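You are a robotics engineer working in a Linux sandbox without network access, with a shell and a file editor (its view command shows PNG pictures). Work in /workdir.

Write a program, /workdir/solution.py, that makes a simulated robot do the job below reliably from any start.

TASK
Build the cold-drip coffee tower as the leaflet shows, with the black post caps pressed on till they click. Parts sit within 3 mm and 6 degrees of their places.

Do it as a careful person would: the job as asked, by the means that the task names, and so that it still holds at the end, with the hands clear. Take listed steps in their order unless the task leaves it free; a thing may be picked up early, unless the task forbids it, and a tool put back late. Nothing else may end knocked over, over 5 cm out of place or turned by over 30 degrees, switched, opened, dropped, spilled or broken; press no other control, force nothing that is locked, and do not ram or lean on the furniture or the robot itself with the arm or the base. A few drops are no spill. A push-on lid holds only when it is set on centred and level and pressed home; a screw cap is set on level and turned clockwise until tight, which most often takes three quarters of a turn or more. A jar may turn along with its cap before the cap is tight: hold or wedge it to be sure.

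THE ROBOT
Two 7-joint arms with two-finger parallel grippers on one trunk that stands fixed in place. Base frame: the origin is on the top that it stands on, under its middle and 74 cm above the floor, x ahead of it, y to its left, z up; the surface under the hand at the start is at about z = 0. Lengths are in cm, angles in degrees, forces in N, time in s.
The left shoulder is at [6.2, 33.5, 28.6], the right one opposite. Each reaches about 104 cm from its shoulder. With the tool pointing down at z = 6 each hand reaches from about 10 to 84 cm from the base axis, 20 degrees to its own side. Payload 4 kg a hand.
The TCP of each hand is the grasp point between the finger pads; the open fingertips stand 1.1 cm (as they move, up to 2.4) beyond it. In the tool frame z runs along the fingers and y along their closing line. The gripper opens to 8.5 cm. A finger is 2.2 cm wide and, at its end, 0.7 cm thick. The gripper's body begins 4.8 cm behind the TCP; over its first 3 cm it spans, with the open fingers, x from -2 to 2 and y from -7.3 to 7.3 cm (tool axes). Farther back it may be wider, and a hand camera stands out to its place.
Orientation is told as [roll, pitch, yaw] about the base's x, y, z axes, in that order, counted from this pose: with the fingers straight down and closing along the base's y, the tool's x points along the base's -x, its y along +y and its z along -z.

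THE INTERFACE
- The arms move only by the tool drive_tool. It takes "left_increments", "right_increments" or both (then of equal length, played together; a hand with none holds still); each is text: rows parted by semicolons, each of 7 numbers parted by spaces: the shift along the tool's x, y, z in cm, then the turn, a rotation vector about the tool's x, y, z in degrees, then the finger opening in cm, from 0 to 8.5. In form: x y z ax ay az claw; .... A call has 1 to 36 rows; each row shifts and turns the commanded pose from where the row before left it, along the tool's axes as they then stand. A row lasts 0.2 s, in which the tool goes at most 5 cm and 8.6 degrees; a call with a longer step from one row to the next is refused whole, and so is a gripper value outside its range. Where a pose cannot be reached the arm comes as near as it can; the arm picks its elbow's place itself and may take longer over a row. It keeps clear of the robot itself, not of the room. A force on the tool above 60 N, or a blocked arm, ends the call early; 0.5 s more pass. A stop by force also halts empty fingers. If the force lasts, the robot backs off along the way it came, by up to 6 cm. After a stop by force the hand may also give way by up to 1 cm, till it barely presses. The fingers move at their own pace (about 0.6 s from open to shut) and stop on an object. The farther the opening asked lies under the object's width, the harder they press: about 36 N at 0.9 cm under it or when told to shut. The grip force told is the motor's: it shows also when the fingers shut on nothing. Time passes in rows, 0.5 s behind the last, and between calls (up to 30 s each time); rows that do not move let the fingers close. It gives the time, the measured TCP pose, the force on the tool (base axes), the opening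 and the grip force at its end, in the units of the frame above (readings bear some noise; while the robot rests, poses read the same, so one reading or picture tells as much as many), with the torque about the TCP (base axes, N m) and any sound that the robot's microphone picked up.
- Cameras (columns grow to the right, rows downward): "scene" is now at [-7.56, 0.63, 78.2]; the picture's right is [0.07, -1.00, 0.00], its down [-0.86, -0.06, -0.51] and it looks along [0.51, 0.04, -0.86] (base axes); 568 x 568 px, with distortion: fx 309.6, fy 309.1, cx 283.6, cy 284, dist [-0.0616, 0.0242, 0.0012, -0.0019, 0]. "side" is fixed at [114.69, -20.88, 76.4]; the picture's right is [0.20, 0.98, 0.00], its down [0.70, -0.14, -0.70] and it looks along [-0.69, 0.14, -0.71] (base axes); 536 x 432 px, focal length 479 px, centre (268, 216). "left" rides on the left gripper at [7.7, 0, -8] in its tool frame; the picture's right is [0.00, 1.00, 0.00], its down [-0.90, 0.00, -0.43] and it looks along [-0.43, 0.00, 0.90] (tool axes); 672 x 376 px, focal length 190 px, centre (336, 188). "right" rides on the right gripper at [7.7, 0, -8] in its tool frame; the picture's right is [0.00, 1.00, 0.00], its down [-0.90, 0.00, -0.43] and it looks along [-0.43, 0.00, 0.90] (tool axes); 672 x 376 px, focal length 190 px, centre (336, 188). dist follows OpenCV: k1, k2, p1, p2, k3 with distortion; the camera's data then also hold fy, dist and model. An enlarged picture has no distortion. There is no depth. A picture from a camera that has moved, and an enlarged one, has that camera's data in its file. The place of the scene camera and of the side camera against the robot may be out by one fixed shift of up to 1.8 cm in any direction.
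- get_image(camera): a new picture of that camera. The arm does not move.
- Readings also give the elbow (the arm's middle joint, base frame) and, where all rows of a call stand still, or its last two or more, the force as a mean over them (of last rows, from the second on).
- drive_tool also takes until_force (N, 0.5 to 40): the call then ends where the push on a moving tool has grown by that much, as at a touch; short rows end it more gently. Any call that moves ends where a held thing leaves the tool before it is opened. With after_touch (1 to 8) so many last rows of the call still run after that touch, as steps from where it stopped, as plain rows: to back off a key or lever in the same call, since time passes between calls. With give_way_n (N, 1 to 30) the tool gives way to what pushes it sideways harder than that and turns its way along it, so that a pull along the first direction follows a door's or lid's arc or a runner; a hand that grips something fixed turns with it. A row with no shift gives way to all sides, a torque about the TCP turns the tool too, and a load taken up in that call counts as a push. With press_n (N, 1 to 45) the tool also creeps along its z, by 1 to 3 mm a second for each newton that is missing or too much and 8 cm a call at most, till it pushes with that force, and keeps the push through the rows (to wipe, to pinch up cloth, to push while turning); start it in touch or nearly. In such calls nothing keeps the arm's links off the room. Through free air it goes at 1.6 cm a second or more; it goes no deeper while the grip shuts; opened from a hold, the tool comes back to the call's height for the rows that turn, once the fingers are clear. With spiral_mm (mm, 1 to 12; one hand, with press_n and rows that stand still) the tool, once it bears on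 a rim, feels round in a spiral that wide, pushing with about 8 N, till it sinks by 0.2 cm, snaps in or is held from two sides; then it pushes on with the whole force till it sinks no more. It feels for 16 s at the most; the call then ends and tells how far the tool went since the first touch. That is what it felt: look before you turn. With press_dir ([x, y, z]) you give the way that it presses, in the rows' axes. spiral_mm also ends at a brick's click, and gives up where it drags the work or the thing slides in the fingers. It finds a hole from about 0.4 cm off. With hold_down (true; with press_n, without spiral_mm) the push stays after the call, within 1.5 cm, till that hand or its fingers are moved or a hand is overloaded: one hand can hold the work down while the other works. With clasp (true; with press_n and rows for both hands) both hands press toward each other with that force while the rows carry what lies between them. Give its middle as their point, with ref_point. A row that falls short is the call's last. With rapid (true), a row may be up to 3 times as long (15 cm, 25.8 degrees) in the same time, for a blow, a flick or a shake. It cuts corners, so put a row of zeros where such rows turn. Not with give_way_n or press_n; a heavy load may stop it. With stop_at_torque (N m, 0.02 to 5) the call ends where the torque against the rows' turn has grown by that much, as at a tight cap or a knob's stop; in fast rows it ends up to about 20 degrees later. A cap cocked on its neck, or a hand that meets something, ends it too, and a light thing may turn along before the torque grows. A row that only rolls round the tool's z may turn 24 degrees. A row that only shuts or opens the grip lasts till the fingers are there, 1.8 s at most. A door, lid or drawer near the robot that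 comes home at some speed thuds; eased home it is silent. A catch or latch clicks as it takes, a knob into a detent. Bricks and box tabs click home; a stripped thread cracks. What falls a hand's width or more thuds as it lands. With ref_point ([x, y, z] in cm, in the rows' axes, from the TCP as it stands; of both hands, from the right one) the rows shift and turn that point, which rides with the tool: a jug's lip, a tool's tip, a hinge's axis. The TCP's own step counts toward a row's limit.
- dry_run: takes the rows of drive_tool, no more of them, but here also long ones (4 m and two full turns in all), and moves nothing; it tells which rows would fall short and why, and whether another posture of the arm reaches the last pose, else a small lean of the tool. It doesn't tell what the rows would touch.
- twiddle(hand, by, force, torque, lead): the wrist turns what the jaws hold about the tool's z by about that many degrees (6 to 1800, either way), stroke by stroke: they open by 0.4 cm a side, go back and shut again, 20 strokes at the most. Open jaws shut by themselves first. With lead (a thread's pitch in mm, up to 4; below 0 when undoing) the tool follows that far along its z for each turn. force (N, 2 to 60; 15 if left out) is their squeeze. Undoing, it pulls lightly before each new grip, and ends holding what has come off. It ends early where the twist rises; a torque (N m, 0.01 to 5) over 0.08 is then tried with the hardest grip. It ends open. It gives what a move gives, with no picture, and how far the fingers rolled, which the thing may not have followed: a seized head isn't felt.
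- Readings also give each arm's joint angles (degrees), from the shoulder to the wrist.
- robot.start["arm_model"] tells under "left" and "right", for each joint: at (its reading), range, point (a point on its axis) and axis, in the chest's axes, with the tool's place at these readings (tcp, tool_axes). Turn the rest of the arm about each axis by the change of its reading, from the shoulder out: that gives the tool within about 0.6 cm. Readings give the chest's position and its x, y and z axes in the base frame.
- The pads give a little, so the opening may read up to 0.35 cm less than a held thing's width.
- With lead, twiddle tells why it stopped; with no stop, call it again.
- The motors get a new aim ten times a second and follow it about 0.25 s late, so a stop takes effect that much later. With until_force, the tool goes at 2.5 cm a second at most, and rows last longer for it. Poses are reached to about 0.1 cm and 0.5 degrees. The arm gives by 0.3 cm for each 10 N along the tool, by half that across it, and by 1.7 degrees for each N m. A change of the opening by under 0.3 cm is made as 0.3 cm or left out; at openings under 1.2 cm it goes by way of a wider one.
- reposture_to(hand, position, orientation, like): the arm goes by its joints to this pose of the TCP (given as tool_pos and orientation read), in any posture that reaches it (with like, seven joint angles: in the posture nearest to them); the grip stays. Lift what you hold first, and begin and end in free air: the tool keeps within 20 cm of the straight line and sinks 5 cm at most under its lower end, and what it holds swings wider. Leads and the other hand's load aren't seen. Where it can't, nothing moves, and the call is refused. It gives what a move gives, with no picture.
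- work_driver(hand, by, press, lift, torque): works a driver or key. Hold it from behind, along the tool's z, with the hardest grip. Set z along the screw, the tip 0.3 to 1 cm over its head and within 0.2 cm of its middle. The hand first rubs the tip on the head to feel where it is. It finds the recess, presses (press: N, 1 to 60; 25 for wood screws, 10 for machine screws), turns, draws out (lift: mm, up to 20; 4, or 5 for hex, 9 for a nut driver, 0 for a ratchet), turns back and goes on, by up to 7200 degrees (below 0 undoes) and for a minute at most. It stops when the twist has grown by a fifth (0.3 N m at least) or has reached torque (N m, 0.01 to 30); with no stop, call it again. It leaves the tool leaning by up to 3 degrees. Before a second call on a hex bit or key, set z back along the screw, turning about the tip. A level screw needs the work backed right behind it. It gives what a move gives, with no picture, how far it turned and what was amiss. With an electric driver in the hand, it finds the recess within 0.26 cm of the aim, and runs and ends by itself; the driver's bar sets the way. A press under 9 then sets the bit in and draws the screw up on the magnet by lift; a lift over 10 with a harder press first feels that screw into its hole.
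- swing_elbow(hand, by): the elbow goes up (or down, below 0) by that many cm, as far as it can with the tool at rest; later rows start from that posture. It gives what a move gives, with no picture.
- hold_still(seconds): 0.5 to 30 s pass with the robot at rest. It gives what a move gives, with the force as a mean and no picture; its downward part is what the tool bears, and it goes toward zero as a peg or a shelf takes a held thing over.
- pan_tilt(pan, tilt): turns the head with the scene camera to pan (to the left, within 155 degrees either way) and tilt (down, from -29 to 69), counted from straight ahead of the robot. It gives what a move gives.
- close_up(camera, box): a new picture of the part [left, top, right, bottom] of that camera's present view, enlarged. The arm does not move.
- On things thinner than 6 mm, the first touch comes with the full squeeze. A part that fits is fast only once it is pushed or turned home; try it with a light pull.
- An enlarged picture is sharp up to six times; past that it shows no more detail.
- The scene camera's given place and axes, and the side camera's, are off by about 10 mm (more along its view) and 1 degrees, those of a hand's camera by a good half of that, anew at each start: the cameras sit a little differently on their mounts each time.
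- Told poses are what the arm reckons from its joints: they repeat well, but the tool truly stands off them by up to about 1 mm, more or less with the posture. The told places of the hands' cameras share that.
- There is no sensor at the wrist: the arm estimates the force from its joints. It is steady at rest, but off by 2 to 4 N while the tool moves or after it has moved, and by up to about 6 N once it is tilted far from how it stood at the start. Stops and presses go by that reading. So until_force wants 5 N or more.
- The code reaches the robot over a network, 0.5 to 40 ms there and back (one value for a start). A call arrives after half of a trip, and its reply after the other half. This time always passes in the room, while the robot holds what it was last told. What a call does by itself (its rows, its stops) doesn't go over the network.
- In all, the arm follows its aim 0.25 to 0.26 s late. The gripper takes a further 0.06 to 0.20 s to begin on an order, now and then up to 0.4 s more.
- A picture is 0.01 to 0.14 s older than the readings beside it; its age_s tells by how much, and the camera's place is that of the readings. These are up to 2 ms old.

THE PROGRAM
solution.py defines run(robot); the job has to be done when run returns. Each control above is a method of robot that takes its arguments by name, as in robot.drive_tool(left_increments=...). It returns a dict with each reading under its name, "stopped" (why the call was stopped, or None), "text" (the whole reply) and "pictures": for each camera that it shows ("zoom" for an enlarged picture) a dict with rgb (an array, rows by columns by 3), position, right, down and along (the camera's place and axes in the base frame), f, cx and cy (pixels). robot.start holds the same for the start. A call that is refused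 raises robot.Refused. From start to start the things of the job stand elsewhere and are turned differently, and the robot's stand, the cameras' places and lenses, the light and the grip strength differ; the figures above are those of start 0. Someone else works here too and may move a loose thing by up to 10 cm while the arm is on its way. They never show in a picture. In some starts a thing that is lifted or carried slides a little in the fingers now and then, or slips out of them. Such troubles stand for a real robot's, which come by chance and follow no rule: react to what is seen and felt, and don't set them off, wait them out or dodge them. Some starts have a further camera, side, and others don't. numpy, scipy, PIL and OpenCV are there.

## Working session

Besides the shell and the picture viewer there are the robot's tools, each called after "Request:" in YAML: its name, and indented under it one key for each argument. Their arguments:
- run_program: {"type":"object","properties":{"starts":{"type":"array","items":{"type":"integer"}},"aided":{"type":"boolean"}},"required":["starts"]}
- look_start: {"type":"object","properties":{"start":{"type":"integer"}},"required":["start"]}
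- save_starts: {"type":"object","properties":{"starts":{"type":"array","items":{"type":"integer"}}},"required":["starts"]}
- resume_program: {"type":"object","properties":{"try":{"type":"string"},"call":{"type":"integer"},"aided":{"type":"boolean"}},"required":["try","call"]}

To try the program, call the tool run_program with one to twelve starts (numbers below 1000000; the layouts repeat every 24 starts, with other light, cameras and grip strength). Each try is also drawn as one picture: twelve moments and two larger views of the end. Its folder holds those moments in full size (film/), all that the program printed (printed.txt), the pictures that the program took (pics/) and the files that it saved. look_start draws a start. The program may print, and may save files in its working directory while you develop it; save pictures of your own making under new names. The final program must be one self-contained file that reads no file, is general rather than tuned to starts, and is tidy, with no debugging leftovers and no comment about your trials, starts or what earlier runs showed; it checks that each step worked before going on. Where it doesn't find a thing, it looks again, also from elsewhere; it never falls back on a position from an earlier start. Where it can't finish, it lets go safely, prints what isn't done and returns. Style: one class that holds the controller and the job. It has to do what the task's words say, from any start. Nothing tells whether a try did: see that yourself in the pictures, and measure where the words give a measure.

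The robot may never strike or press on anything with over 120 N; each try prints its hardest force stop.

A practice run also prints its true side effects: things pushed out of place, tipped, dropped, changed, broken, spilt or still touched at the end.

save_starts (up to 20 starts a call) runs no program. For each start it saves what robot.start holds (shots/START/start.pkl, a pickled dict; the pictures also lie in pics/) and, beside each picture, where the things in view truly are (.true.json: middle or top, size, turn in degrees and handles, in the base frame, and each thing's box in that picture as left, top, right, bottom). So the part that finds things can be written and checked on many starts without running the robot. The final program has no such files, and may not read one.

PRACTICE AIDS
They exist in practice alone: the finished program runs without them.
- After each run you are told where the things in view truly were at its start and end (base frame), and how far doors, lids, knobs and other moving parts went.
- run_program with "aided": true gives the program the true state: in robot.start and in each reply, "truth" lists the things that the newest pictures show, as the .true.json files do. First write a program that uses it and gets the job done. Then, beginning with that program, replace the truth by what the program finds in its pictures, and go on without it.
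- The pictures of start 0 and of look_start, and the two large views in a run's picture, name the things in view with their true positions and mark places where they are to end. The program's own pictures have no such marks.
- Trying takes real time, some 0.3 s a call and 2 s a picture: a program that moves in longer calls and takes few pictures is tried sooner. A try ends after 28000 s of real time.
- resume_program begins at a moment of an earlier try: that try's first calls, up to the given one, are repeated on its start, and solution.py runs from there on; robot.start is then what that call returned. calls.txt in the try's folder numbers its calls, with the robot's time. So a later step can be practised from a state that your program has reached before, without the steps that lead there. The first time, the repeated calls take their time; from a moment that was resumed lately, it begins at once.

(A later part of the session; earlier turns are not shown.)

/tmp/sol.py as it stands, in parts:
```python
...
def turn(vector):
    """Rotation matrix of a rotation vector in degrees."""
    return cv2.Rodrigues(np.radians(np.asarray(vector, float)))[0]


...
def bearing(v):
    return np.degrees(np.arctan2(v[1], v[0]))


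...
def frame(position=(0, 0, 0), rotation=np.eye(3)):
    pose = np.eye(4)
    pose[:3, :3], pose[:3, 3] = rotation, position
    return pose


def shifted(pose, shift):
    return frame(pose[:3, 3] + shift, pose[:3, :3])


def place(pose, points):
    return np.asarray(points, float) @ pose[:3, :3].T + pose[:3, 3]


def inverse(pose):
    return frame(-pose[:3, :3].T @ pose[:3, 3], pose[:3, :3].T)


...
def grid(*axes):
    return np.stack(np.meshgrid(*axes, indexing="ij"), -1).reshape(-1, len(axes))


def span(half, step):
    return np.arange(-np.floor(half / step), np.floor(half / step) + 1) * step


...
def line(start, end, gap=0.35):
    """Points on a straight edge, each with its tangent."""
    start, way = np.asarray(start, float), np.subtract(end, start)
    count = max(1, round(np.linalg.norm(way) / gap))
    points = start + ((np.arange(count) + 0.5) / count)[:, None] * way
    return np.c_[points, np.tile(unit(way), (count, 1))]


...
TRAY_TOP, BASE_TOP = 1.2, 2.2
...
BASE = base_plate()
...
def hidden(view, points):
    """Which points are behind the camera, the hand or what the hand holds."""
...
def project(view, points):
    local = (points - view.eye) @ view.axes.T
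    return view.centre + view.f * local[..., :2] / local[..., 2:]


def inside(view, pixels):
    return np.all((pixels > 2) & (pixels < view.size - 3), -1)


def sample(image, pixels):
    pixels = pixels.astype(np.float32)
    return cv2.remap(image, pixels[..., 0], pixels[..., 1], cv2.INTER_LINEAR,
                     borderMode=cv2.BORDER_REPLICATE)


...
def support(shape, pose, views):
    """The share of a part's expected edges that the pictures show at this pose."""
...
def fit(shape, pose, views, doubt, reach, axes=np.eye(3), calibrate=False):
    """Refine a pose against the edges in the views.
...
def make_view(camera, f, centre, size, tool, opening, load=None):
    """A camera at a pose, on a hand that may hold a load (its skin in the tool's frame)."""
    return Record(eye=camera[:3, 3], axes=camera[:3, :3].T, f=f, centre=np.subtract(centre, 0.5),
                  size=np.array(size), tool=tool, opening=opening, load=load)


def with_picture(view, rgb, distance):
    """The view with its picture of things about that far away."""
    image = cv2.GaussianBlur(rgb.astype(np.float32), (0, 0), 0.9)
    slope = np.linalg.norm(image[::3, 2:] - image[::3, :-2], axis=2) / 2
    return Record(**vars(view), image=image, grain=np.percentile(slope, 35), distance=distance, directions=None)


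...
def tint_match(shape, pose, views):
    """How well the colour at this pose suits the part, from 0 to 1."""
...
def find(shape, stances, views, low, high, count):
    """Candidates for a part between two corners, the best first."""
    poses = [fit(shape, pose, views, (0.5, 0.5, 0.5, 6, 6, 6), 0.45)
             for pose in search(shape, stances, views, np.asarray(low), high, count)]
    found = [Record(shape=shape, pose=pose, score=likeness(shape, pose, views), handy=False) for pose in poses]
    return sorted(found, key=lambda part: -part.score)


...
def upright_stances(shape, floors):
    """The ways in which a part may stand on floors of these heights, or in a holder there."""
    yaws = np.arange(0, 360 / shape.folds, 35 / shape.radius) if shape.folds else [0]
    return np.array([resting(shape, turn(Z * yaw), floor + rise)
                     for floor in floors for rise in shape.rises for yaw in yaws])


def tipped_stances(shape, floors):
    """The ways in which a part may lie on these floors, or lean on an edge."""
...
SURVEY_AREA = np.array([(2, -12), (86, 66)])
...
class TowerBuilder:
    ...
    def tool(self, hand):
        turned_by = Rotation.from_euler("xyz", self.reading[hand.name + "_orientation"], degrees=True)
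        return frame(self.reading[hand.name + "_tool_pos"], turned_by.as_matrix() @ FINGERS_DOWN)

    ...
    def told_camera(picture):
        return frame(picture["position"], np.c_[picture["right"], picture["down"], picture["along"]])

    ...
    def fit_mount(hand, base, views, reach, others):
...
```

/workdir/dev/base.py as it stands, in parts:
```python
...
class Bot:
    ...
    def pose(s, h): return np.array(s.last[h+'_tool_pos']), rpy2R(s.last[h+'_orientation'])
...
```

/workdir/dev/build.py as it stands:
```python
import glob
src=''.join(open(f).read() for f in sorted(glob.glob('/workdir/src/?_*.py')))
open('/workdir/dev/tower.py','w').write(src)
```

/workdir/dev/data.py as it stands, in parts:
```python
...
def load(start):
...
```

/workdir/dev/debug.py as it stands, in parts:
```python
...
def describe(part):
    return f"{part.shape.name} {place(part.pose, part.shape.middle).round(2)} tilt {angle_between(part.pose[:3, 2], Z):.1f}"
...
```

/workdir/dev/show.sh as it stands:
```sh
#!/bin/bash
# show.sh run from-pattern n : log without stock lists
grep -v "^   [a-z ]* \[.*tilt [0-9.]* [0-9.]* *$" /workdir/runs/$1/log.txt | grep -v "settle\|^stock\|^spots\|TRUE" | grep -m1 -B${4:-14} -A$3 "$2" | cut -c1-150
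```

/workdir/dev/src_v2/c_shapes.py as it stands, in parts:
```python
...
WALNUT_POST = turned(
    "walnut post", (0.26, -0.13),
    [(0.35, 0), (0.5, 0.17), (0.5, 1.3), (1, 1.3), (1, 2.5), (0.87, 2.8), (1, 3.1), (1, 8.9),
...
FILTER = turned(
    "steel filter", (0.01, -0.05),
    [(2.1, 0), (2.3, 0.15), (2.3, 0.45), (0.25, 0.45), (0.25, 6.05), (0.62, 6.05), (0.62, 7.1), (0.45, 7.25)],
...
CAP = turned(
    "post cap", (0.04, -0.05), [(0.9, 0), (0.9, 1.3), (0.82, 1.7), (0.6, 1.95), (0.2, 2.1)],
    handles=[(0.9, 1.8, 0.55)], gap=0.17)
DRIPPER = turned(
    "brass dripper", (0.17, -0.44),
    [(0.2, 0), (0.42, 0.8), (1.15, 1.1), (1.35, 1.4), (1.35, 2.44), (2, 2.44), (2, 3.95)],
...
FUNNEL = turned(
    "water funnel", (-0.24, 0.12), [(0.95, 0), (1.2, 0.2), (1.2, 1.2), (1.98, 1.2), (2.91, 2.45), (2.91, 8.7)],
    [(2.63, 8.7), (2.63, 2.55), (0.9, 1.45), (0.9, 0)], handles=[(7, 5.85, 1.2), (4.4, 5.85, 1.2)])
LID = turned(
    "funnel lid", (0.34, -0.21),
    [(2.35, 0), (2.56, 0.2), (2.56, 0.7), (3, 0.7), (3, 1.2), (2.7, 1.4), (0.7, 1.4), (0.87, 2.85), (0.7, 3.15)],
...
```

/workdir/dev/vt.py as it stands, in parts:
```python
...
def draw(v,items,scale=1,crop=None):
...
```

View /workdir/runs/021_start43/film.png

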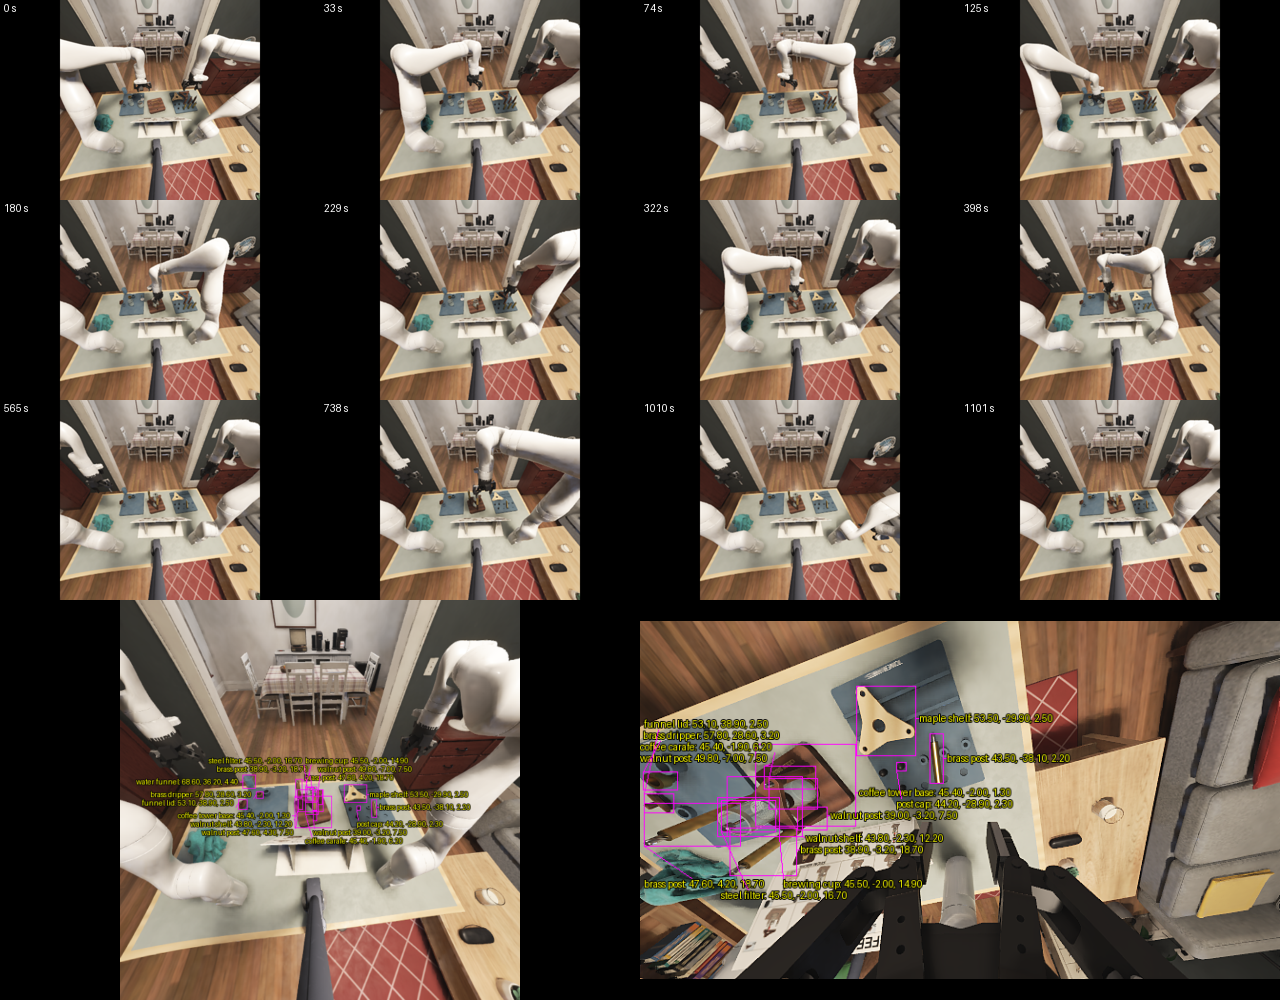

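```bash
cd /workdir; for r in runs/017_* runs/018_*; do grep -B6 "left the tool" $r/log.txt | grep -v "^--\|SETBACK\|settle\|confirm" | cut -c1-120 | sed "s|^|$(basename $r): |" | grep "hand, t\|left the tool\|grip \|held" ; done | head -70; cat runs/021_start43/pics/979_zoom.json; ls runs/021_start43/pics | wc -l
```

```text
017_start32: walnut shelf, right hand, t 272.3 [38.9, 32.9, -12.0, 80.7, 7.1, 67.1, 2.1]
017_start32:    grip 1.77 37.1 [-0.1, -0.4, 0.3]
017_start32:    held 0.69 w 1.77 foot [0.1  0.03 0.07] turn [ 0.1 -0.  -0. ]
017_start32: stopped: stopped in row 15 (right hand): the held thing left the tool; the commanded pose is now the measured one
017_start34: maple shelf, right hand, t 535.8 [43.7, 12.9, 15.2, 91.2, -3.2, 76.1, 7.0]
017_start34:    grip 2.55 32.9 [1.5, 1.6, 0.9]
017_start34: stopped: stopped in row 5 (right hand): the held thing left the tool; the commanded pose is now the measured one
018_start35:    grip 4.47 41.2 [-1.7, -1.4, 2.4] [ 0.03 -0.02 -0.06]
018_start35:    held 0.64 w 4.47 foot [0.02 0.02 0.04] turn [ 0.1 -0.1  0. ]
018_start35: stopped: stopped in row 4 (left hand): the held thing left the tool; the commanded pose is now the measured one
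018_start35:    brass post [ 37.96 -43.02   6.57] tilt 0.3 0.80 cost 0.0 grip 0.0 pitch 0 lean 0
018_start35:    grip 1.91 41.8 [-0.4, -0.9, 2.1] [ 0.03 -0.05  0.01]
018_start35:    held 0.74 w 1.91 foot [ 0.01 -0.06 -0.03] turn [-0.4 -0.2 -0. ]
018_start35: stopped: stopped in row 9 (right hand): the held thing left the tool; the commanded pose is now the measured one
018_start35: brass post, left hand, t 871.6 [-4.7, 11.3, 14.8, 80.8, -2.8, 88.6, 3.1]
018_start35:    brass post [ 34.35 -30.55   2.13] tilt 89.3 0.43 cost 16.5 grip 9.1 pitch 60 lean 29
018_start35:    grip 1.91 41.8 [-0.9, 0.2, 1.6] [ 0.05 -0.01  0.02]
018_start35: stopped: stopped in row 2 (left hand): the held thing left the tool; the commanded pose is now the measured one
{"position": [68.75, -25.12, 15.9], "right": [1.0, 0.0021, 0.0062], "down": [0.0054, -0.8038, -0.595], "along": [0.0037, 0.595, -0.8038], "f": 595.2, "cx": 339.9, "cy": 200.2, "age_s": 0.038}1152
```

```bash
cd /workdir; cat dev/vt.py dev/data.py dev/m.py; du -sh runs/021_start43 runs/018_start35; ls runs/018_start35/state | sort -n | tr '\n' ' '
```

```text
import pickle, numpy as np, cv2, time
import build
from tower import *
import meas
from sheet import sheet
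np.set_printoptions(precision=2,suppress=True,linewidth=170)
def V(p,d=None,dist=45):
    if d is None: d=np.eye(4)
    if d.shape==(6,): C,R=meas.cam(p,d)
    else:
        c=frame(p['position'],np.array([p['right'],p['down'],p['along']]).T)@d; C,R=c[:3,3],c[:3,:3].T
    v=with_picture(make_view(frame(C,R.T),p['f'],[p['cx'],p['cy']],p['rgb'].shape[1::-1],frame(*p['tool']),p['width']),p['rgb'],dist); v.rgb=p['rgb']; return v
def draw(v,items,scale=1,crop=None):
    rgb=getattr(v,'rgb',None)
    if rgb is None: rgb=v.image.clip(0,255).astype('u1')
    im=cv2.resize(rgb,None,fx=scale,fy=scale,interpolation=cv2.INTER_CUBIC).copy()
    cols=[(0,255,0),(255,0,255),(0,255,255),(255,255,0),(255,60,60),(255,255,255)]
    for k,(shape,pose) in enumerate(items):
        for u in (project(v,visible_edges(shape,pose,v)[0])+.5)*scale-.5:
            if np.all(np.abs(u)<5000): cv2.circle(im,(int(round(u[0]*16)),int(round(u[1]*16))),14,cols[k%6],-1,cv2.LINE_AA,4)
    if crop is not None:
        c=(project(v,np.array(crop[0],float))*scale).astype(int); r=int(crop[1]*scale*v.f/((np.array(crop[0])-v.eye)@v.axes[2]))
        im=cv2.getRectSubPix(im,(2*r,2*r),(float(c[0]),float(c[1]))); im=cv2.resize(im,(400,400),interpolation=cv2.INTER_AREA if r>200 else cv2.INTER_CUBIC)
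    return im
def desc(shape,pose):
    return f"{shape.name:14s} mid {place(pose,shape.middle)} foot z {pose[2,3]:.2f} tilt {angle_between(pose[:3,2],Z):.1f} az {bearing(pose[:3,2]):.0f} yaw {bearing(pose[:3,0]):.1f}"
from vt import *
import glob
def load(start):
    f=sorted(glob.glob(f'/workdir/runs/01[01]_start{start}/log.pkl'))[0]
    L=pickle.load(open(f,'rb')); T=L.pop()['truth']
    for p in L: p['rgb']=cv2.imdecode(p['rgb'],1)
    out={}
    for h in ('left','right'):
        pans=[]
        for k in range(4):
            tiles=[p for p in L if p['cam']==h and p['tag']==f'pan {k}']
            q=dict(tiles[0]); im=np.zeros((750,2016,3),'u1')
            for t in tiles:
                s=q['f']/t['f']; M=np.array([[s,0,q['cx']-.5-s*(t['cx']-.5)],[0,s,q['cy']-.5-s*(t['cy']-.5)]])
                cv2.warpAffine(t['rgb'],M,(2016,750),im,cv2.INTER_NEAREST,cv2.BORDER_TRANSPARENT)
            q['rgb']=im; q['tiles']=[(t['f'],t['cx'],t['cy'],t['rgb'].shape) for t in tiles]; pans.append(q)
        out[h]=Record(pans=pans,base=[p for p in L if p['cam']==h and p['tag']=='base'])
    return out,T
if __name__=='__main__':
    import sys
    D,T=load(int(sys.argv[1])); print(D['left'].pans[0]['tiles'])
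    sheet([D[h].pans[k]['rgb'] for k in range(4) for h in D],'/workdir/pics/m1.png',2,0.5)
import sys,cv2,numpy as np
cols=int(sys.argv[1]); sc=float(sys.argv[2]); ims=[]
for f in sys.argv[3:]:
    im=cv2.imread(f); im=cv2.resize(im,(int(672*sc),int(672*sc*im.shape[0]/im.shape[1])),interpolation=cv2.INTER_AREA)
    cv2.putText(im,f.split('/')[-3][-7:]+' '+f.split('/')[-1][:-4],(3,12),0,0.42,(0,255,255),1); ims.append(im)
h=max(i.shape[0] for i in ims); ims=[np.pad(i,((0,h-i.shape[0]),(0,0),(0,0))) for i in ims]
while len(ims)%cols: ims.append(ims[0]*0)
cv2.imwrite('/workdir/pics/m1.png',np.vstack([np.hstack(ims[i:i+cols]) for i in range(0,len(ims),cols)]))
185M	runs/021_start43
169M	runs/018_start35
0.pkl 82.pkl 98.pkl 158.pkl 188.pkl 219.pkl 246.pkl 276.pkl 306.pkl 339.pkl 371.pkl 400.pkl 428.pkl 442.pkl 504.pkl 518.pkl 578.pkl 629.pkl 699.pkl 712.pkl 773.pkl 785.pkl 845.pkl 849.pkl 851.pkl 909.pkl 
```

```bash
cd /workdir; cat > dev/sv.py <<'E'
# recorded surveys of a run, as views
from debug import *
import glob
class Fake: pass
class Quiet(Debug):
    def log(self,*w): pass
    def keep(self,*a): pass
def recorded(run):
    """list of surveys; each is [left panoramas, right panoramas] of file lists; plus the calibration pictures"""
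    fs=sorted(glob.glob(f'/workdir/runs/{run}/pics/*_zoom.json'),key=lambda f:int(os.path.basename(f).split('_')[0]))
    J=[json.load(open(f)) for f in fs]; items=[]; k=0
    while k<len(fs):
        if k+5<len(fs) and all(np.allclose(J[k]['position'],J[k+i]['position'],atol=0.03) for i in range(6)) and J[k]['cx']>900 and J[k+2]['cx']<0:
            items.append(('pan',fs[k:k+6],J[k])); k+=6
        else: items.append(('one',[fs[k]],J[k])); k+=1
    return items
def picture(item):
    ims=[cv2.imread(f[:-4]+'png')[...,::-1] for f in item[1]]
    return np.vstack([np.hstack(ims[:3]),np.hstack(ims[3:])]) if len(ims)>1 else ims[0]
def view_of(b,hand,item,dist=None):
    j=item[2]; cam=b.told_camera(j); tool=cam@inverse(hand.mount); rgb=picture(item)
    v=make_view(cam@hand.mount_error,j['f'],(j['cx'],j['cy']),rgb.shape[1::-1],tool,8.5)
    return with_picture(v,rgb,dist or tool[2,3]+8)
def setup(run):
    r=Fake(); r.start=pickle.load(open('/workdir/shots/0/start.pkl','rb')); b=Quiet(r)
    items=recorded(run); groups=[]
    for it in items:
        if not groups or groups[-1][0][0]!=it[0]: groups.append([])
        groups[-1].append(it)
    cache=f'/workdir/runs/{run}/cal.pkl'
    if not os.path.exists(cache):
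        for hand,pans,cal in zip(b.hands,groups[0:4:2],groups[1:4:2]):
            P_=[view_of(b,hand,i) for i in pans]
            base=max((p for v in P_ for p in find(BASE,upright_stances(BASE,[0]),[v],(10,-40),(80,40),2)),key=lambda p:p.score)
            base.pose=frame(base.pose[:3,3]*(1,1,0),turn(Z*bearing(base.pose[:3,0]))); views=[]
            for it in cal[:5]:
                views.append(view_of(b,hand,it,30)); b.fit_mount(hand,base,views,1.2,P_)
            b.fit_mount(hand,base,views+P_,0.4,[])
        pickle.dump((base.pose,[h.mount_error for h in b.hands]),open(cache,'wb'))
    b.base.pose,errs=pickle.load(open(cache,'rb')); b.fixed=[b.base]
    for h,e in zip(b.hands,errs): h.mount_error=e; h.centre=b.base.pose[:3,3]
    surveys=[[groups[0],groups[2]]]
    for g in groups[4:]:
        if g[0][0]=='pan': surveys.append([[i for i in g if i[2]['position'][1]>0],[i for i in g if i[2]['position'][1]<=0]])
    return b,surveys
def tours_of(b,survey): return [[view_of(b,h,i) for i in t] for h,t in zip(b.hands,survey)]
if __name__=='__main__':
    import sys
    for run in sys.argv[1:]:
        b,S=setup(run); print(run,b.base.pose[:3,3].round(2),[[len(t) for t in s] for s in S],flush=True)
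E
cd dev; (python3 sv.py 021_start43 018_start35 018_start31 021_start45 & python3 sv.py 018_start42 021_start44 017_start32 017_start34; wait)
```

```text
018_start42 [43.1  -1.37 -0.  ] [[4, 4], [4, 4], [4, 4], [4, 4], [3, 5], [4, 4], [4, 4], [1, 0], [2, 4], [4, 4]]
021_start43 [45.37 -1.93 -0.  ] [[4, 4], [4, 0], [0, 3], [4, 4], [4, 4], [2, 1], [0, 4], [4, 4], [4, 4], [4, 4], [4, 4]]
018_start35 [46.49 -2.17  0.  ] [[1, 1], [0, 3], [2, 0], [0, 4], [1, 0], [1, 0], [0, 1], [0, 1], [1, 0], [1, 0], [0, 3], [3, 1], [0, 2], [1, 0], [2, 1], [0, 1], [2, 0], [0, 4], [4, 4]]
021_start44 [46.29 -4.65  0.  ] [[3, 2], [2, 0], [0, 1], [0, 1]]
018_start31 [39.61 -0.92 -0.  ] [[4, 1], [1, 0], [2, 3], [3, 0], [0, 1], [2, 2], [0, 1], [1, 2], [1, 4], [1, 1], [2, 0], [1, 1], [0, 2], [1, 4]]
017_start32 [44.4   6.23  0.  ] [[4, 4], [4, 4]]
021_start45 [44.4  -3.08  0.  ] [[4, 4], [4, 2], [0, 1], [3, 0], [0, 4], [4, 4]]
017_start34 [43.18 -2.21  0.  ] [[4, 4], [4, 0], [0, 2], [4, 4], [4, 4]]
```

```bash
cd /workdir; python3 - <<'E'
import glob,json,os
fs=sorted(glob.glob('runs/018_start35/pics/*_zoom.json'),key=lambda f:int(os.path.basename(f).split('_')[0]))
for f in fs[:14]:
    j=json.load(open(f)); print(os.path.basename(f),j['position'],j['f'],j['cx'],j['cy'])
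E
```

```text
008_zoom.json [64.61, 45.61, 46.02] 571.0 1008.0 564.0
009_zoom.json [64.6, 45.61, 46.03] 571.0 336.0 564.0
010_zoom.json [64.59, 45.61, 46.03] 571.0 -336.0 564.0
011_zoom.json [64.59, 45.61, 46.03] 570.7 1007.5 188.0
012_zoom.json [64.59, 45.62, 46.03] 570.7 336.0 188.0
013_zoom.json [64.58, 45.62, 46.02] 570.7 -335.5 188.0
015_zoom.json [65.34, 11.24, 46.2] 571.0 1008.0 564.0
016_zoom.json [65.34, 11.25, 46.2] 571.0 336.0 564.0
017_zoom.json [65.34, 11.26, 46.2] 571.0 -336.0 564.0
018_zoom.json [65.34, 11.27, 46.2] 570.7 1007.5 188.0
019_zoom.json [65.35, 11.28, 46.2] 570.7 336.0 188.0
020_zoom.json [65.35, 11.28, 46.2] 570.7 -335.5 188.0
023_zoom.json [38.14, 7.09, 46.09] 571.0 1008.0 564.0
024_zoom.json [38.15, 7.09, 46.08] 571.0 336.0 564.0
```

```bash
cd /workdir/dev; sed -i 's/atol=0.03/atol=0.3/' sv.py; rm -f ../runs/*/cal.pkl; (python3 sv.py 021_start43 018_start35 018_start31 021_start45 & python3 sv.py 018_start42 021_start44 017_start32 017_start34; wait); grep -A22 "^stock" ../runs/018_start35/log.txt | grep "brass post \[" | cut -c1-70
```

```text
021_start43 [45.37 -1.93 -0.  ] [[4, 4], [4, 4], [4, 4], [4, 4], [3, 5], [4, 4], [4, 4], [4, 4], [4, 4]]
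018_start42 [43.1  -1.37 -0.  ] [[4, 4], [4, 4], [4, 4], [4, 4], [3, 5], [4, 4], [4, 4], [4, 4], [4, 4]]
018_start35 [46.19 -2.07  0.  ] [[4, 4], [4, 4], [4, 4], [4, 4], [3, 5], [4, 4], [4, 4], [4, 4]]
021_start44 [46.09 -4.8  -0.  ] [[4, 4], [4, 4]]
018_start31 [39.62 -1.02 -0.  ] [[4, 4], [27, 29]]
017_start32 [44.4   6.23  0.  ] [[4, 4], [4, 4]]
021_start45 [44.4  -3.08  0.  ] [[4, 4], [4, 4], [4, 4], [4, 4]]
017_start34 [43.18 -2.21  0.  ] [[4, 4], [4, 4], [4, 4], [4, 4]]
   brass post [ 37.64 -32.06   6.58] tilt 0.1 0.65 
   brass post [ 38.   -43.03   6.61] tilt 0.1 0.63 
   brass post [ 37.82 -37.55   6.6 ] tilt 0.2 0.62 
   brass post [ 37.99 -43.04   6.59] tilt 0.2 0.66 
   brass post [ 37.63 -32.05   6.57] tilt 0.0 0.64 
   brass post [ 37.83 -37.54   6.61] tilt 0.2 0.64 
   brass post [68.76  9.48  2.59] tilt 86.8 0.50
   brass post [68.82  8.85  1.5 ] tilt 89.5 0.49 cost 9.9 grip 3.6 pit
   brass post [ 34.4  -30.25   2.24] tilt 90.3 0.44
   brass post [ 34.4  -30.51   2.15] tilt 90.2 0.51 cost 14.1 grip 8.2
   brass post [ 34.23 -30.38   2.25] tilt 90.7 0.41
   brass post [ 34.35 -30.55   2.13] tilt 89.3 0.43 cost 16.5 grip 9.1
   brass post [ 21.19 -53.66   1.17] tilt 89.8 0.68 
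shift to brass post [24.   30.    2.19] tilt 90.0
   brass post [ 21.15 -53.66   0.98] tilt 90.1 0.76 cost 17.8 grip 11.
```

```bash
cd /workdir/dev; cat > g1.py <<'E'
from sv import *
import sys
run,k=sys.argv[1],int(sys.argv[2]); shape=SHAPES[sys.argv[3]]
b,S=setup(run); old=tours_of(b,S[0]); new=tours_of(b,S[k]); t=time.time()
ims=[]
for hand,views,before in zip(b.hands,new,old):
    low,high=np.sort(SURVEY_AREA*(1,hand.side),0)
    c=find(shape,tipped_stances(shape,(0,TRAY_TOP)),views,low,high,14)
    for p in c[:7]:
        print(hand.name,describe(p),f'{p.score:.2f} sup {support(shape,p.pose,views):.2f} tint {tint_match(shape,p.pose,views):.2f} before {support(shape,p.pose,before):.2f}',[round(float(support(shape,p.pose,[v])),2) for v in views])
    for p in c[:2]:
        m=place(p.pose,shape.middle)
        ims+=[draw(v,[],1,(m,9)) for v in views]
print(time.time()-t)
sheet=np.vstack([np.hstack(ims[i:i+4]) for i in range(0,len(ims),4)])
cv2.imwrite('/workdir/pics/m1.png',cv2.resize(sheet,None,fx=.62,fy=.62,interpolation=cv2.INTER_AREA)[...,::-1])
E
python3 g1.py 021_start43 1 "brass post"
```

```text
left brass post [42.49 66.64  0.99] tilt 89.6 0.29 sup 0.29 tint 1.00 before 0.30 [0.28, 0.3, 0.25, 0.26]
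left brass post [42.74  7.82  1.9 ] tilt 90.1 0.29 sup 0.32 tint 0.86 before 0.30 [0.34, 0.31, 0.27, 0.28]
left brass post [44.51  8.17  1.87] tilt 90.1 0.28 sup 0.31 tint 0.86 before 0.29 [0.31, 0.31, 0.33, 0.22]
left brass post [40.75  7.42  1.91] tilt 89.7 0.28 sup 0.31 tint 0.84 before 0.31 [0.34, 0.29, 0.27, 0.28]
left brass post [46.07 66.65  0.97] tilt 91.0 0.28 sup 0.28 tint 1.00 before 0.29 [0.28, 0.25, 0.25, 0.26]
left brass post [44.84 66.65  0.97] tilt 89.5 0.28 sup 0.28 tint 0.99 before 0.30 [0.3, 0.24, 0.23, 0.26]
left brass post [49.95 66.66  0.95] tilt 91.8 0.27 sup 0.27 tint 1.00 before 0.28 [0.28, 0.25, 0.24, 0.23]
right brass post [ 41.35 -37.53   1.56] tilt 89.7 0.50 sup 0.50 tint 1.00 before 0.07 [0.5, 0.52, 0.42, 0.43]
right brass post [ 34.38 -60.57   0.69] tilt 89.8 0.47 sup 0.48 tint 0.99 before 0.44 [0.6, 0.17, 0.53, 0.31]
right brass post [ 53.48 -60.62   0.63] tilt 90.2 0.43 sup 0.43 tint 0.99 before 0.43 [0.55, 0.37, 0.4, 0.29]
right brass post [ 39.71 -60.59   0.66] tilt 89.9 0.42 sup 0.43 tint 0.98 before 0.40 [0.5, 0.31, 0.45, 0.3]
right brass post [ 55.06 -60.62   0.62] tilt 90.5 0.42 sup 0.43 tint 0.98 before 0.44 [0.46, 0.34, 0.42, 0.37]
right brass post [ 37.99 -60.59   0.66] tilt 90.0 0.42 sup 0.43 tint 0.98 before 0.40 [0.5, 0.28, 0.46, 0.28]
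right brass post [ 44.78 -60.63   0.62] tilt 90.2 0.41 sup 0.42 tint 0.98 before 0.39 [0.51, 0.31, 0.42, 0.32]
3.1767737865448
```

View /workdir/pics/m1.png

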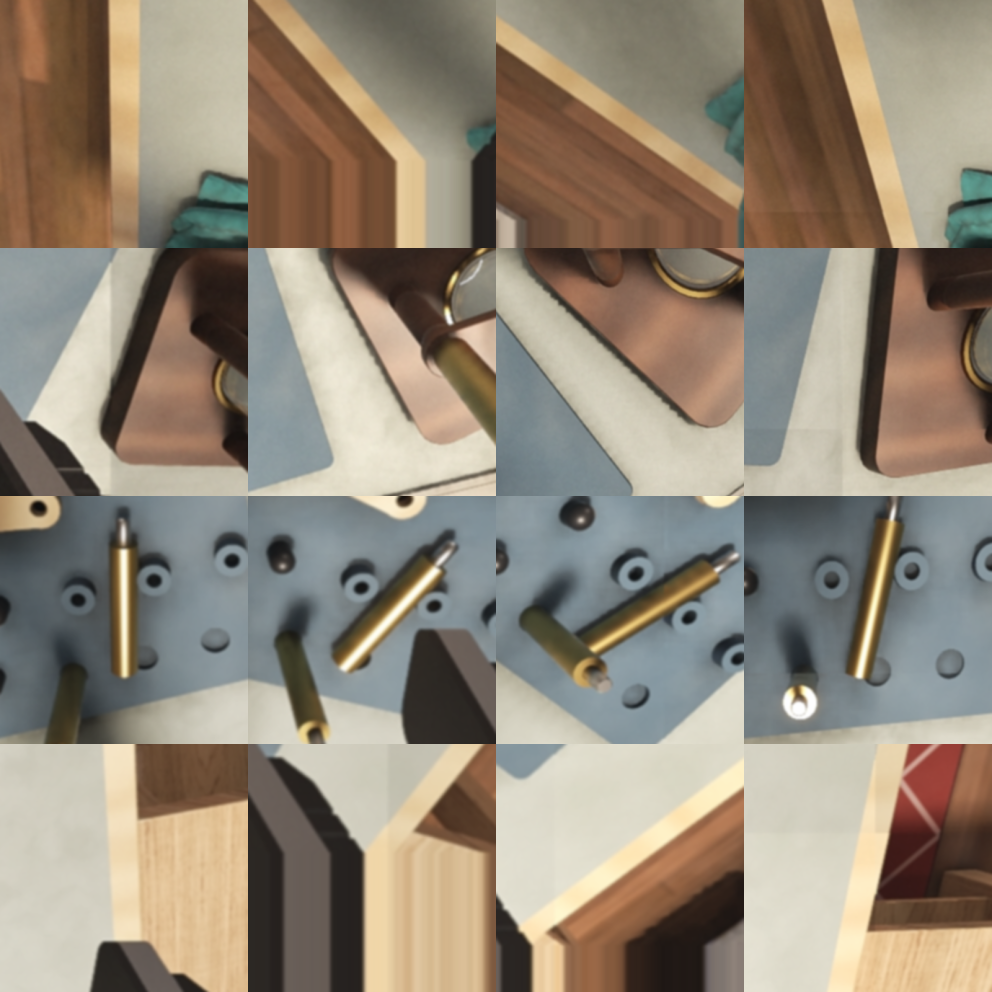

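```bash
cd /workdir/dev; cat > g2.py <<'E'
from sv import *
import sys
run,k=sys.argv[1],int(sys.argv[2]); shape=SHAPES[sys.argv[3]]; at=np.array(eval(sys.argv[4]))
b,S=setup(run); new=tours_of(b,S[k]); views=new[int(at[1]<0)]
p=find(shape,tipped_stances(shape,(0,TRAY_TOP)),views,at-2,at+2,1)[0]
res=[]
for d in grid(span(.6,.6),span(.6,.3),span(.9,.3)):
    q=fit(shape,shifted(p.pose,d),views,(.3,.3,.3,3,3,3),0.2); res.append((support(shape,q,views),q))
res.sort(key=lambda r:-r[0]); shown=[]
for s,q in res:
    if all(np.linalg.norm((q-o)[:3,3])>0.15 for o in shown) and len(shown)<6: shown.append(q); print(f'{s:.2f}',describe(Record(shape=shape,pose=q)))
m=place(p.pose,shape.middle)
ims=[draw(v,[(shape,q)],3,(m,7)) for q in (shown[0],p.pose) for v in views[:3]]
cv2.imwrite('/workdir/pics/m1.png',np.vstack([np.hstack(ims[:3]),np.hstack(ims[3:])])[...,::-1])
E
python3 g2.py 021_start43 1 "brass post" "(41.3,-37.5)"
```

```text
0.52 brass post [ 42.09 -37.69   1.57] tilt 90.1
0.50 brass post [ 41.37 -37.53   1.56] tilt 89.6
0.50 brass post [ 41.67 -37.6    1.57] tilt 89.6
0.49 brass post [ 42.05 -37.67   2.35] tilt 89.3
0.48 brass post [ 41.18 -37.49   1.54] tilt 90.1
0.48 brass post [ 41.67 -37.6    2.31] tilt 90.1
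```

View /workdir/pics/m1.png

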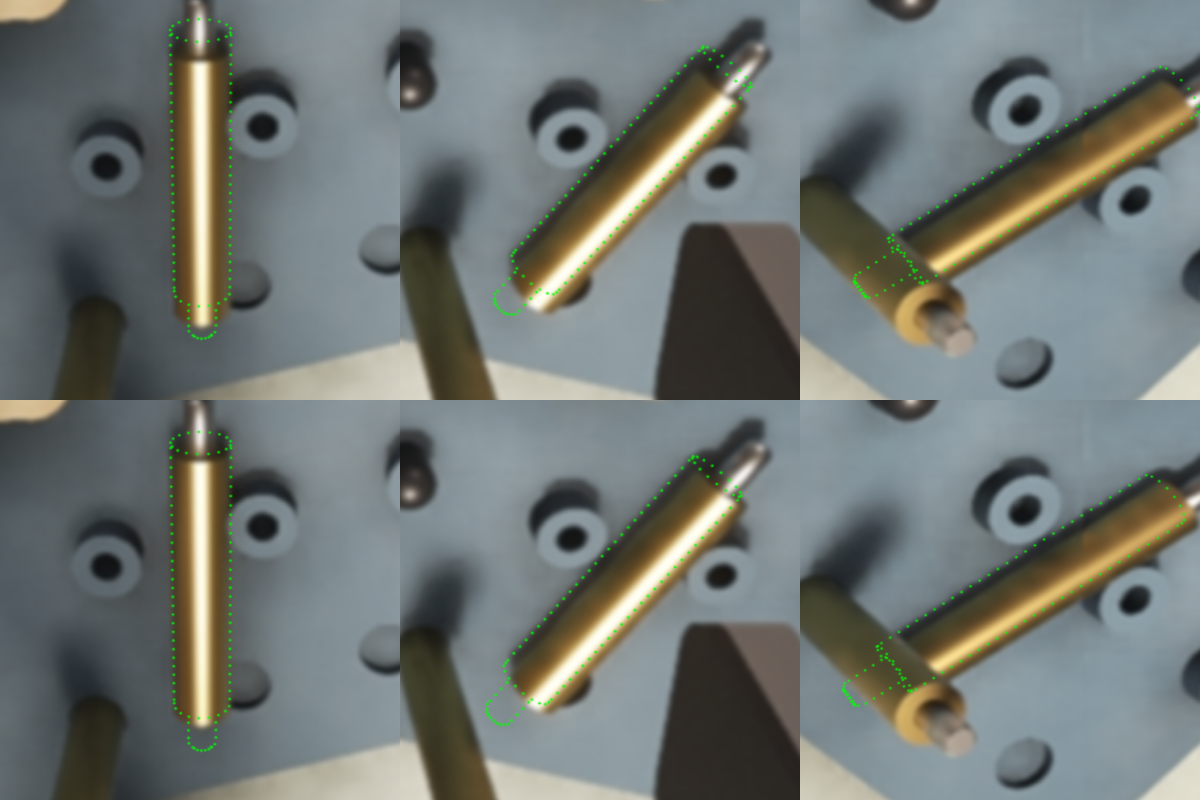

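```bash
cd /workdir/dev; python3 - <<'E'
import re
s=open('g2.py').read()
s=s.replace("""for d in grid(span(.6,.6),span(.6,.3),span(.9,.3)):
    q=fit(shape,shifted(p.pose,d)""","""flip=frame(shape.middle)@frame(rotation=turn(np.cross(Z,p.pose[2,:3])*0+180*p.pose[2,:3]))@frame(-shape.middle)
for d,pp in [(d,pp) for d in grid(span(2.4,.6),span(.3,.3),span(.7,.7)) for pp in (p.pose,p.pose@flip)]:
    q=fit(shape,shifted(pp,d[0]*pp[:3,2]+d[1]*np.cross(Z,pp[:3,2])+d[2]*Z)""")
open('g2.py','w').write(s)
E
python3 g2.py 021_start43 1 "brass post" "(41.3,-37.5)"; cp ../pics/m1.png ../pics/m2.png; python3 g2.py 018_start35 4 "brass post" "(34.4,-30.3)"
```

```text
0.56 brass post [ 43.82 -38.09   1.57] tilt 90.2
0.55 brass post [ 43.43 -38.01   2.3 ] tilt 89.6
0.54 brass post [ 43.16 -37.95   1.55] tilt 90.6
0.53 brass post [ 43.36 -37.97   1.59] tilt 89.8
0.52 brass post [ 42.09 -37.69   1.58] tilt 90.0
0.50 brass post [ 41.62 -37.59   1.58] tilt 89.5
0.61 brass post [ 34.24 -30.38   2.27] tilt 90.6
0.50 brass post [ 35.43 -31.71   2.26] tilt 89.3
0.47 brass post [ 34.49 -30.66   2.26] tilt 90.9
0.46 brass post [ 34.61 -30.79   2.27] tilt 90.7
0.45 brass post [ 33.71 -29.8    2.24] tilt 90.8
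0.44 brass post [ 34.89 -31.1    2.28] tilt 90.7
```

View /workdir/pics/m1.png

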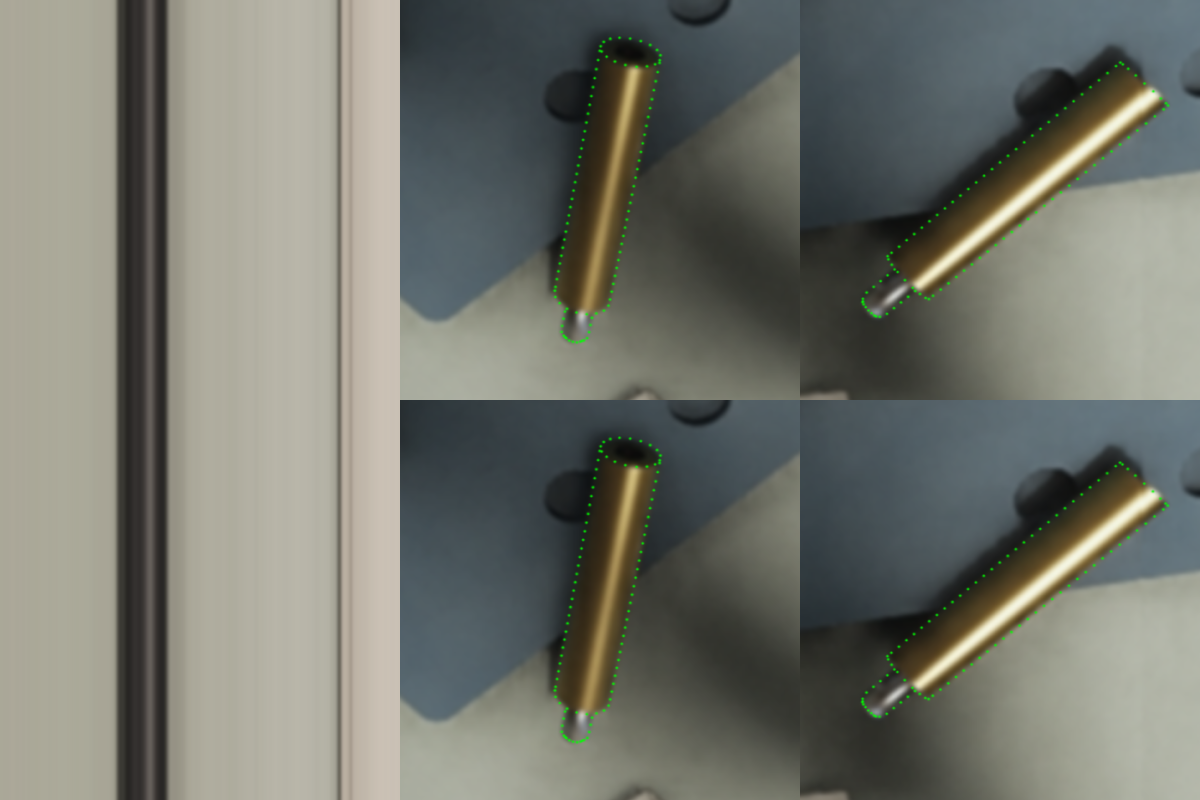

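```bash
cd /workdir/dev; cat > g3.py <<'E'
from sv import *
import sys
# chroma scatter of the visible surface of the parts in first stocks
img=np.full((900,1200,3),30,'u1'); names=['walnut post','brass post','brass dripper','walnut shelf','maple shelf','funnel lid','water funnel','post cap','steel filter']
def plot(k,c,col):
    ox,oy=(k%3)*400+130,(k//3)*300+70
    for a,b in c: 
        x,y=int(ox+a*230),int(oy-b*200)
        if 0<=x-(k%3)*400<400 and 0<=y-(k//3)*300<300: img[y,x]=col
for k,n in enumerate(names):
    ox,oy=(k%3)*400+130,(k//3)*300+70
    cv2.putText(img,n,((k%3)*400+220,(k//3)*300+20),0,.5,(255,255,255))
    for t in np.arange(-.4,1.01,.2):
        cv2.line(img,(int(ox+t*230),oy-60),(int(ox+t*230),oy+220),(150,150,150) if abs(t)<.01 else (55,55,55)); 
        if t>-.3: cv2.line(img,(ox-110,int(oy+t*200)),(ox+250,int(oy+t*200)),(150,150,150) if abs(t)<.01 else (55,55,55))
cols=[(255,80,80),(80,255,80),(110,110,255),(255,255,80),(255,80,255),(80,255,255),(255,255,255)]
for run,col in zip(['018_start35','018_start31','018_start42','018_start26','018_start37','018_start39','018_start40'],cols):
    b,S=setup(run); st=sorted(glob.glob(f'/workdir/runs/{run}/state/*.pkl'),key=lambda f:int(os.path.basename(f)[:-4]))[1]
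    D=U(open(st,'rb')).load(); T=tours_of(b,S[0])
    for p in D['loose']:
        if p.shape.name not in names: continue
        for v in T[int(p.pose[1,3]<0)]:
            pts=place(p.pose,p.shape.skin*(.8,.8,1) if not p.shape.folds else p.shape.core); px=project(v,pts); ok=inside(v,px)&~hidden(v,pts)
            if ok.sum()>3:
                r,g,bl=(sample(v.image,px[None,ok])[0]+4).T
                plot(names.index(p.shape.name),np.c_[np.log(r/g),np.log(bl/g)][::2],col)
cv2.imwrite('/workdir/pics/m1.png',img)
E
python3 g3.py
```

```text
(no output)
```

View /workdir/pics/m1.png

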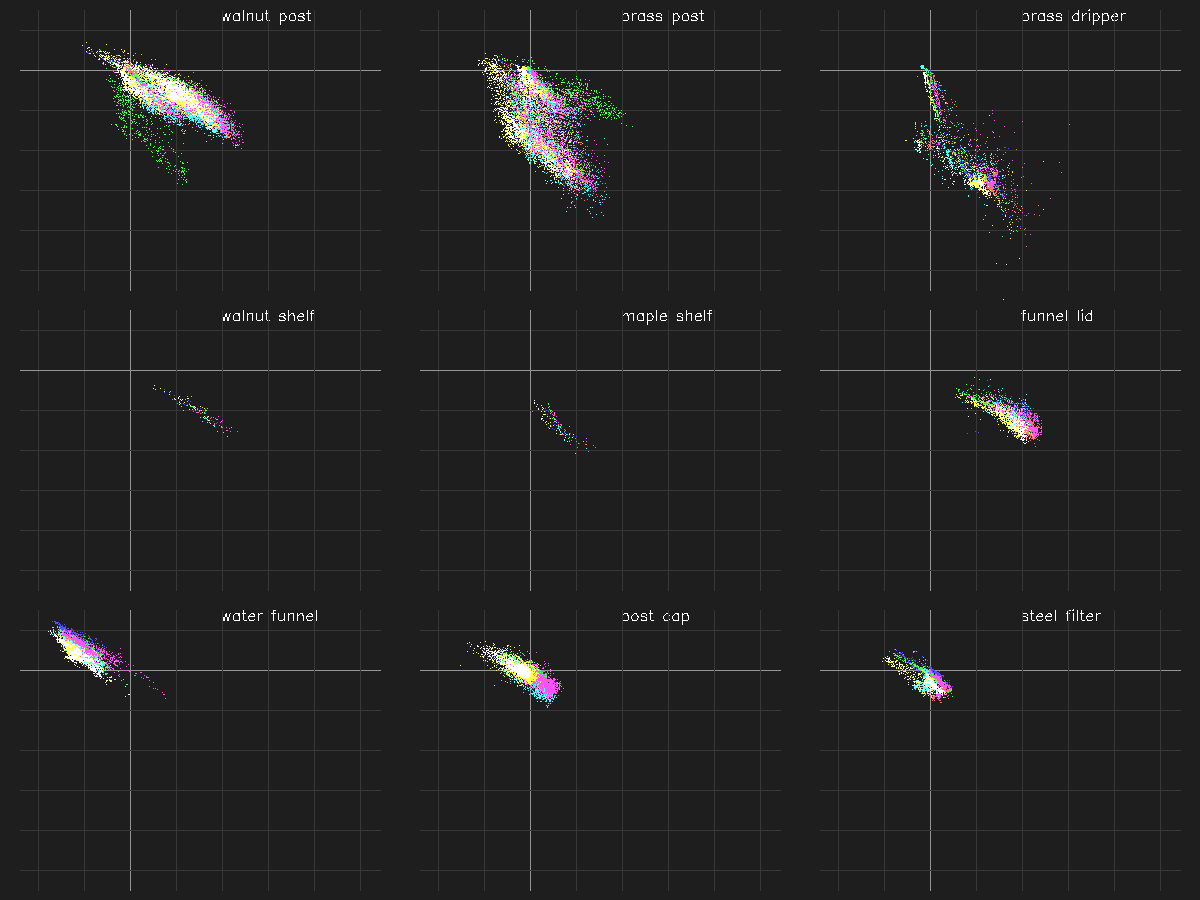

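```bash
cd /workdir; dev/show.sh 018_start35 "34.4  -30.51" 52 3; ls runs/018_start35/dbg | sed -n '95,125p' | tr '\n' ' '
```

```text
base [46.24 -2.1   0.1 ] 0.27 old 0.28
@call 578 troubled False real 1365
brass post, left hand, t 675.5 [15.1, 12.2, 40.7, 81.7, -7.9, 88.7, 8.9]
   brass post [ 34.4  -30.51   2.15] tilt 90.2 0.51 cost 14.1 grip 8.2 pitch 75 lean 15
   confirm 0.59 [ 0.01 -0.01 -0.05]
   confirm 0.58 [-0.02 -0.05 -0.05]
   grip 1.91 41.3 [-0.2, -0.2, 2.6] [-0.   -0.05  0.04]
   held 0.66 w 1.91 foot [-0.    0.01  0.03] turn [-0.  -0.2  0.1]
   bearer walnut shelf [46.19 -2.22 12.18] tilt 0.5 0.38 moved [ 0.04 -0.18 -0.11]
   held 0.70 w 1.91 foot [-0.19 -0.06  0.29] turn [ 0.  -1.8 -0.1]
   held 0.71 w 1.91 foot [-0.02 -0.05  0.01] turn [ 0.  -0.  -0.1]
   touch at [ 0.13 -0.    1.15] [0.1, -1.0, 2.7] lean 73
   held 0.71 w 1.91 foot [-0.    0.    0.02] turn [ 0.  0. -0.]
   pressing [47.03 -9.18 21.86] [-0.3, -1.3, 14.3]
   pressed to {} [0.22 0.   1.14] [-0.8, -1.2, 9.8]
   held 0.71 w 1.91 foot [0.01 0.01 0.01] turn [ 0. -0. -0.]
   pressing [47.07 -9.2  21.88] [-1.0, -1.0, 9.3]
   pressed to {'spiral_mm': 4} [0.11 0.01 1.13] [0.5, -1.1, 5.0]
   bearer walnut shelf [46.28 -2.24 12.16] tilt 0.4 0.39 moved [ 0.08 -0.02 -0.02]
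   held 0.72 w 1.91 foot [-0.01 -0.    0.01] turn [ 0.  -0.  -0.2]
   held 0.72 w 1.91 foot [-0.   -0.02 -0.01] turn [-0. -0.  0.]
   touch at [ 0.02 -0.04  1.16] [0.8, -1.8, 3.2] lean 73
   held 0.72 w 1.91 foot [ 0.   -0.    0.01] turn [ 0. -0. -0.]
   pressing [47.07 -9.32 21.79] [-2.0, 0.3, 25.1]
   pressed to {} [ 0.16 -0.01  1.17] [-0.8, -2.0, 14.0]
   held 0.71 w 1.91 foot [ 0.01 -0.03  0.02] turn [ 0. -0. -0.]
   pressing [47.02 -9.27 21.87] [-0.8, -2.6, 9.1]
   pressed to {'spiral_mm': 4} [ 0.13 -0.06  1.15] [-0.6, -2.0, 6.5]
SETBACK the brass post does not go into its seat 804.4
@call 629 troubled True real 1642
   set down brass post [ 34.17 -30.44   1.98] tilt 90.2 [-1.2, 0.1, 2.7]
base [46.35 -2.28  0.19] 0.20 old 0.25
@call 699 troubled False real 1808
brass post, left hand, t 871.6 [-4.7, 11.3, 14.8, 80.8, -2.8, 88.6, 3.1]
   brass post [ 34.35 -30.55   2.13] tilt 89.3 0.43 cost 16.5 grip 9.1 pitch 60 lean 29
   confirm 0.59 [-0.04 -0.04 -0.06]
   confirm 0.68 [-0.09 -0.04 -0.01]
   grip 1.91 41.8 [-0.9, 0.2, 1.6] [ 0.05 -0.01  0.02]
stopped: stopped in row 2 (left hand): the held thing left the tool; the commanded pose is now the measured one
SETBACK the brass post is not in the fingers 922.7
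@call 712 troubled True real 1853
base [46.3  -2.2   0.21] 0.24 old 0.27
@call 773 troubled False real 1954
shift to brass post [24.   30.    2.19] tilt 90.0
brass post, right hand, t 956.7 [10.2, 11.9, 34.2, 81.3, -6.6, 88.9, 7.3]
   brass post [ 21.15 -53.66   0.98] tilt 90.1 0.76 cost 17.8 grip 11.8 pitch 105 lean 15
   confirm 0.74 [ 0.01 -0.01 -0.01]
   confirm 0.74 [-0.01  0.01  0.05]
   grip 1.95 41.9 [0.3, -0.3, 1.5] [-0.11  0.04  0.  ]
   held 0.80 w 1.95 foot [0.02 0.04 0.02] turn [ 0.1 -0.1  0.5]
SETBACK the right hand finds no free way 999.6
@call 785 troubled True real 1996
base [46.3  -2.17  0.29] 0.24 old 0.28
@call 845 troubled False real 2067
   bearer walnut shelf [46.28 -2.24 12.16] tilt 0.4 0.00 moved [0. 0. 0.]
SETBACK the walnut shelf is not where it was 1040.8
095_near_brasspost.jpg 096_confirm_brasspost.jpg 097_confirm_brasspost.jpg 098_held_brasspost.jpg 099_seat_walnutshelf.jpg 100_seat_walnutshelf.jpg 101_held_brasspost.jpg 102_held_brasspost.jpg 103_check_brasspost.jpg 104_check_brasspost.jpg 105_near_brasspost.jpg 106_near_brasspost.jpg 107_confirm_brasspost.jpg 108_confirm_brasspost.jpg 109_held_brasspost.jpg 110_near_brasspost.jpg 111_near_brasspost.jpg 112_confirm_brasspost.jpg 113_confirm_brasspost.jpg 114_near_brasspost.jpg 115_near_brasspost.jpg 116_confirm_brasspost.jpg 117_confirm_brasspost.jpg 118_held_brasspost.jpg 119_seat_walnutshelf.jpg 120_seat_walnutshelf.jpg 121_held_brasspost.jpg 122_held_brasspost.jpg 123_held_brasspost.jpg 124_held_brasspost.jpg 125_seat_walnutshelf.jpg 
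```

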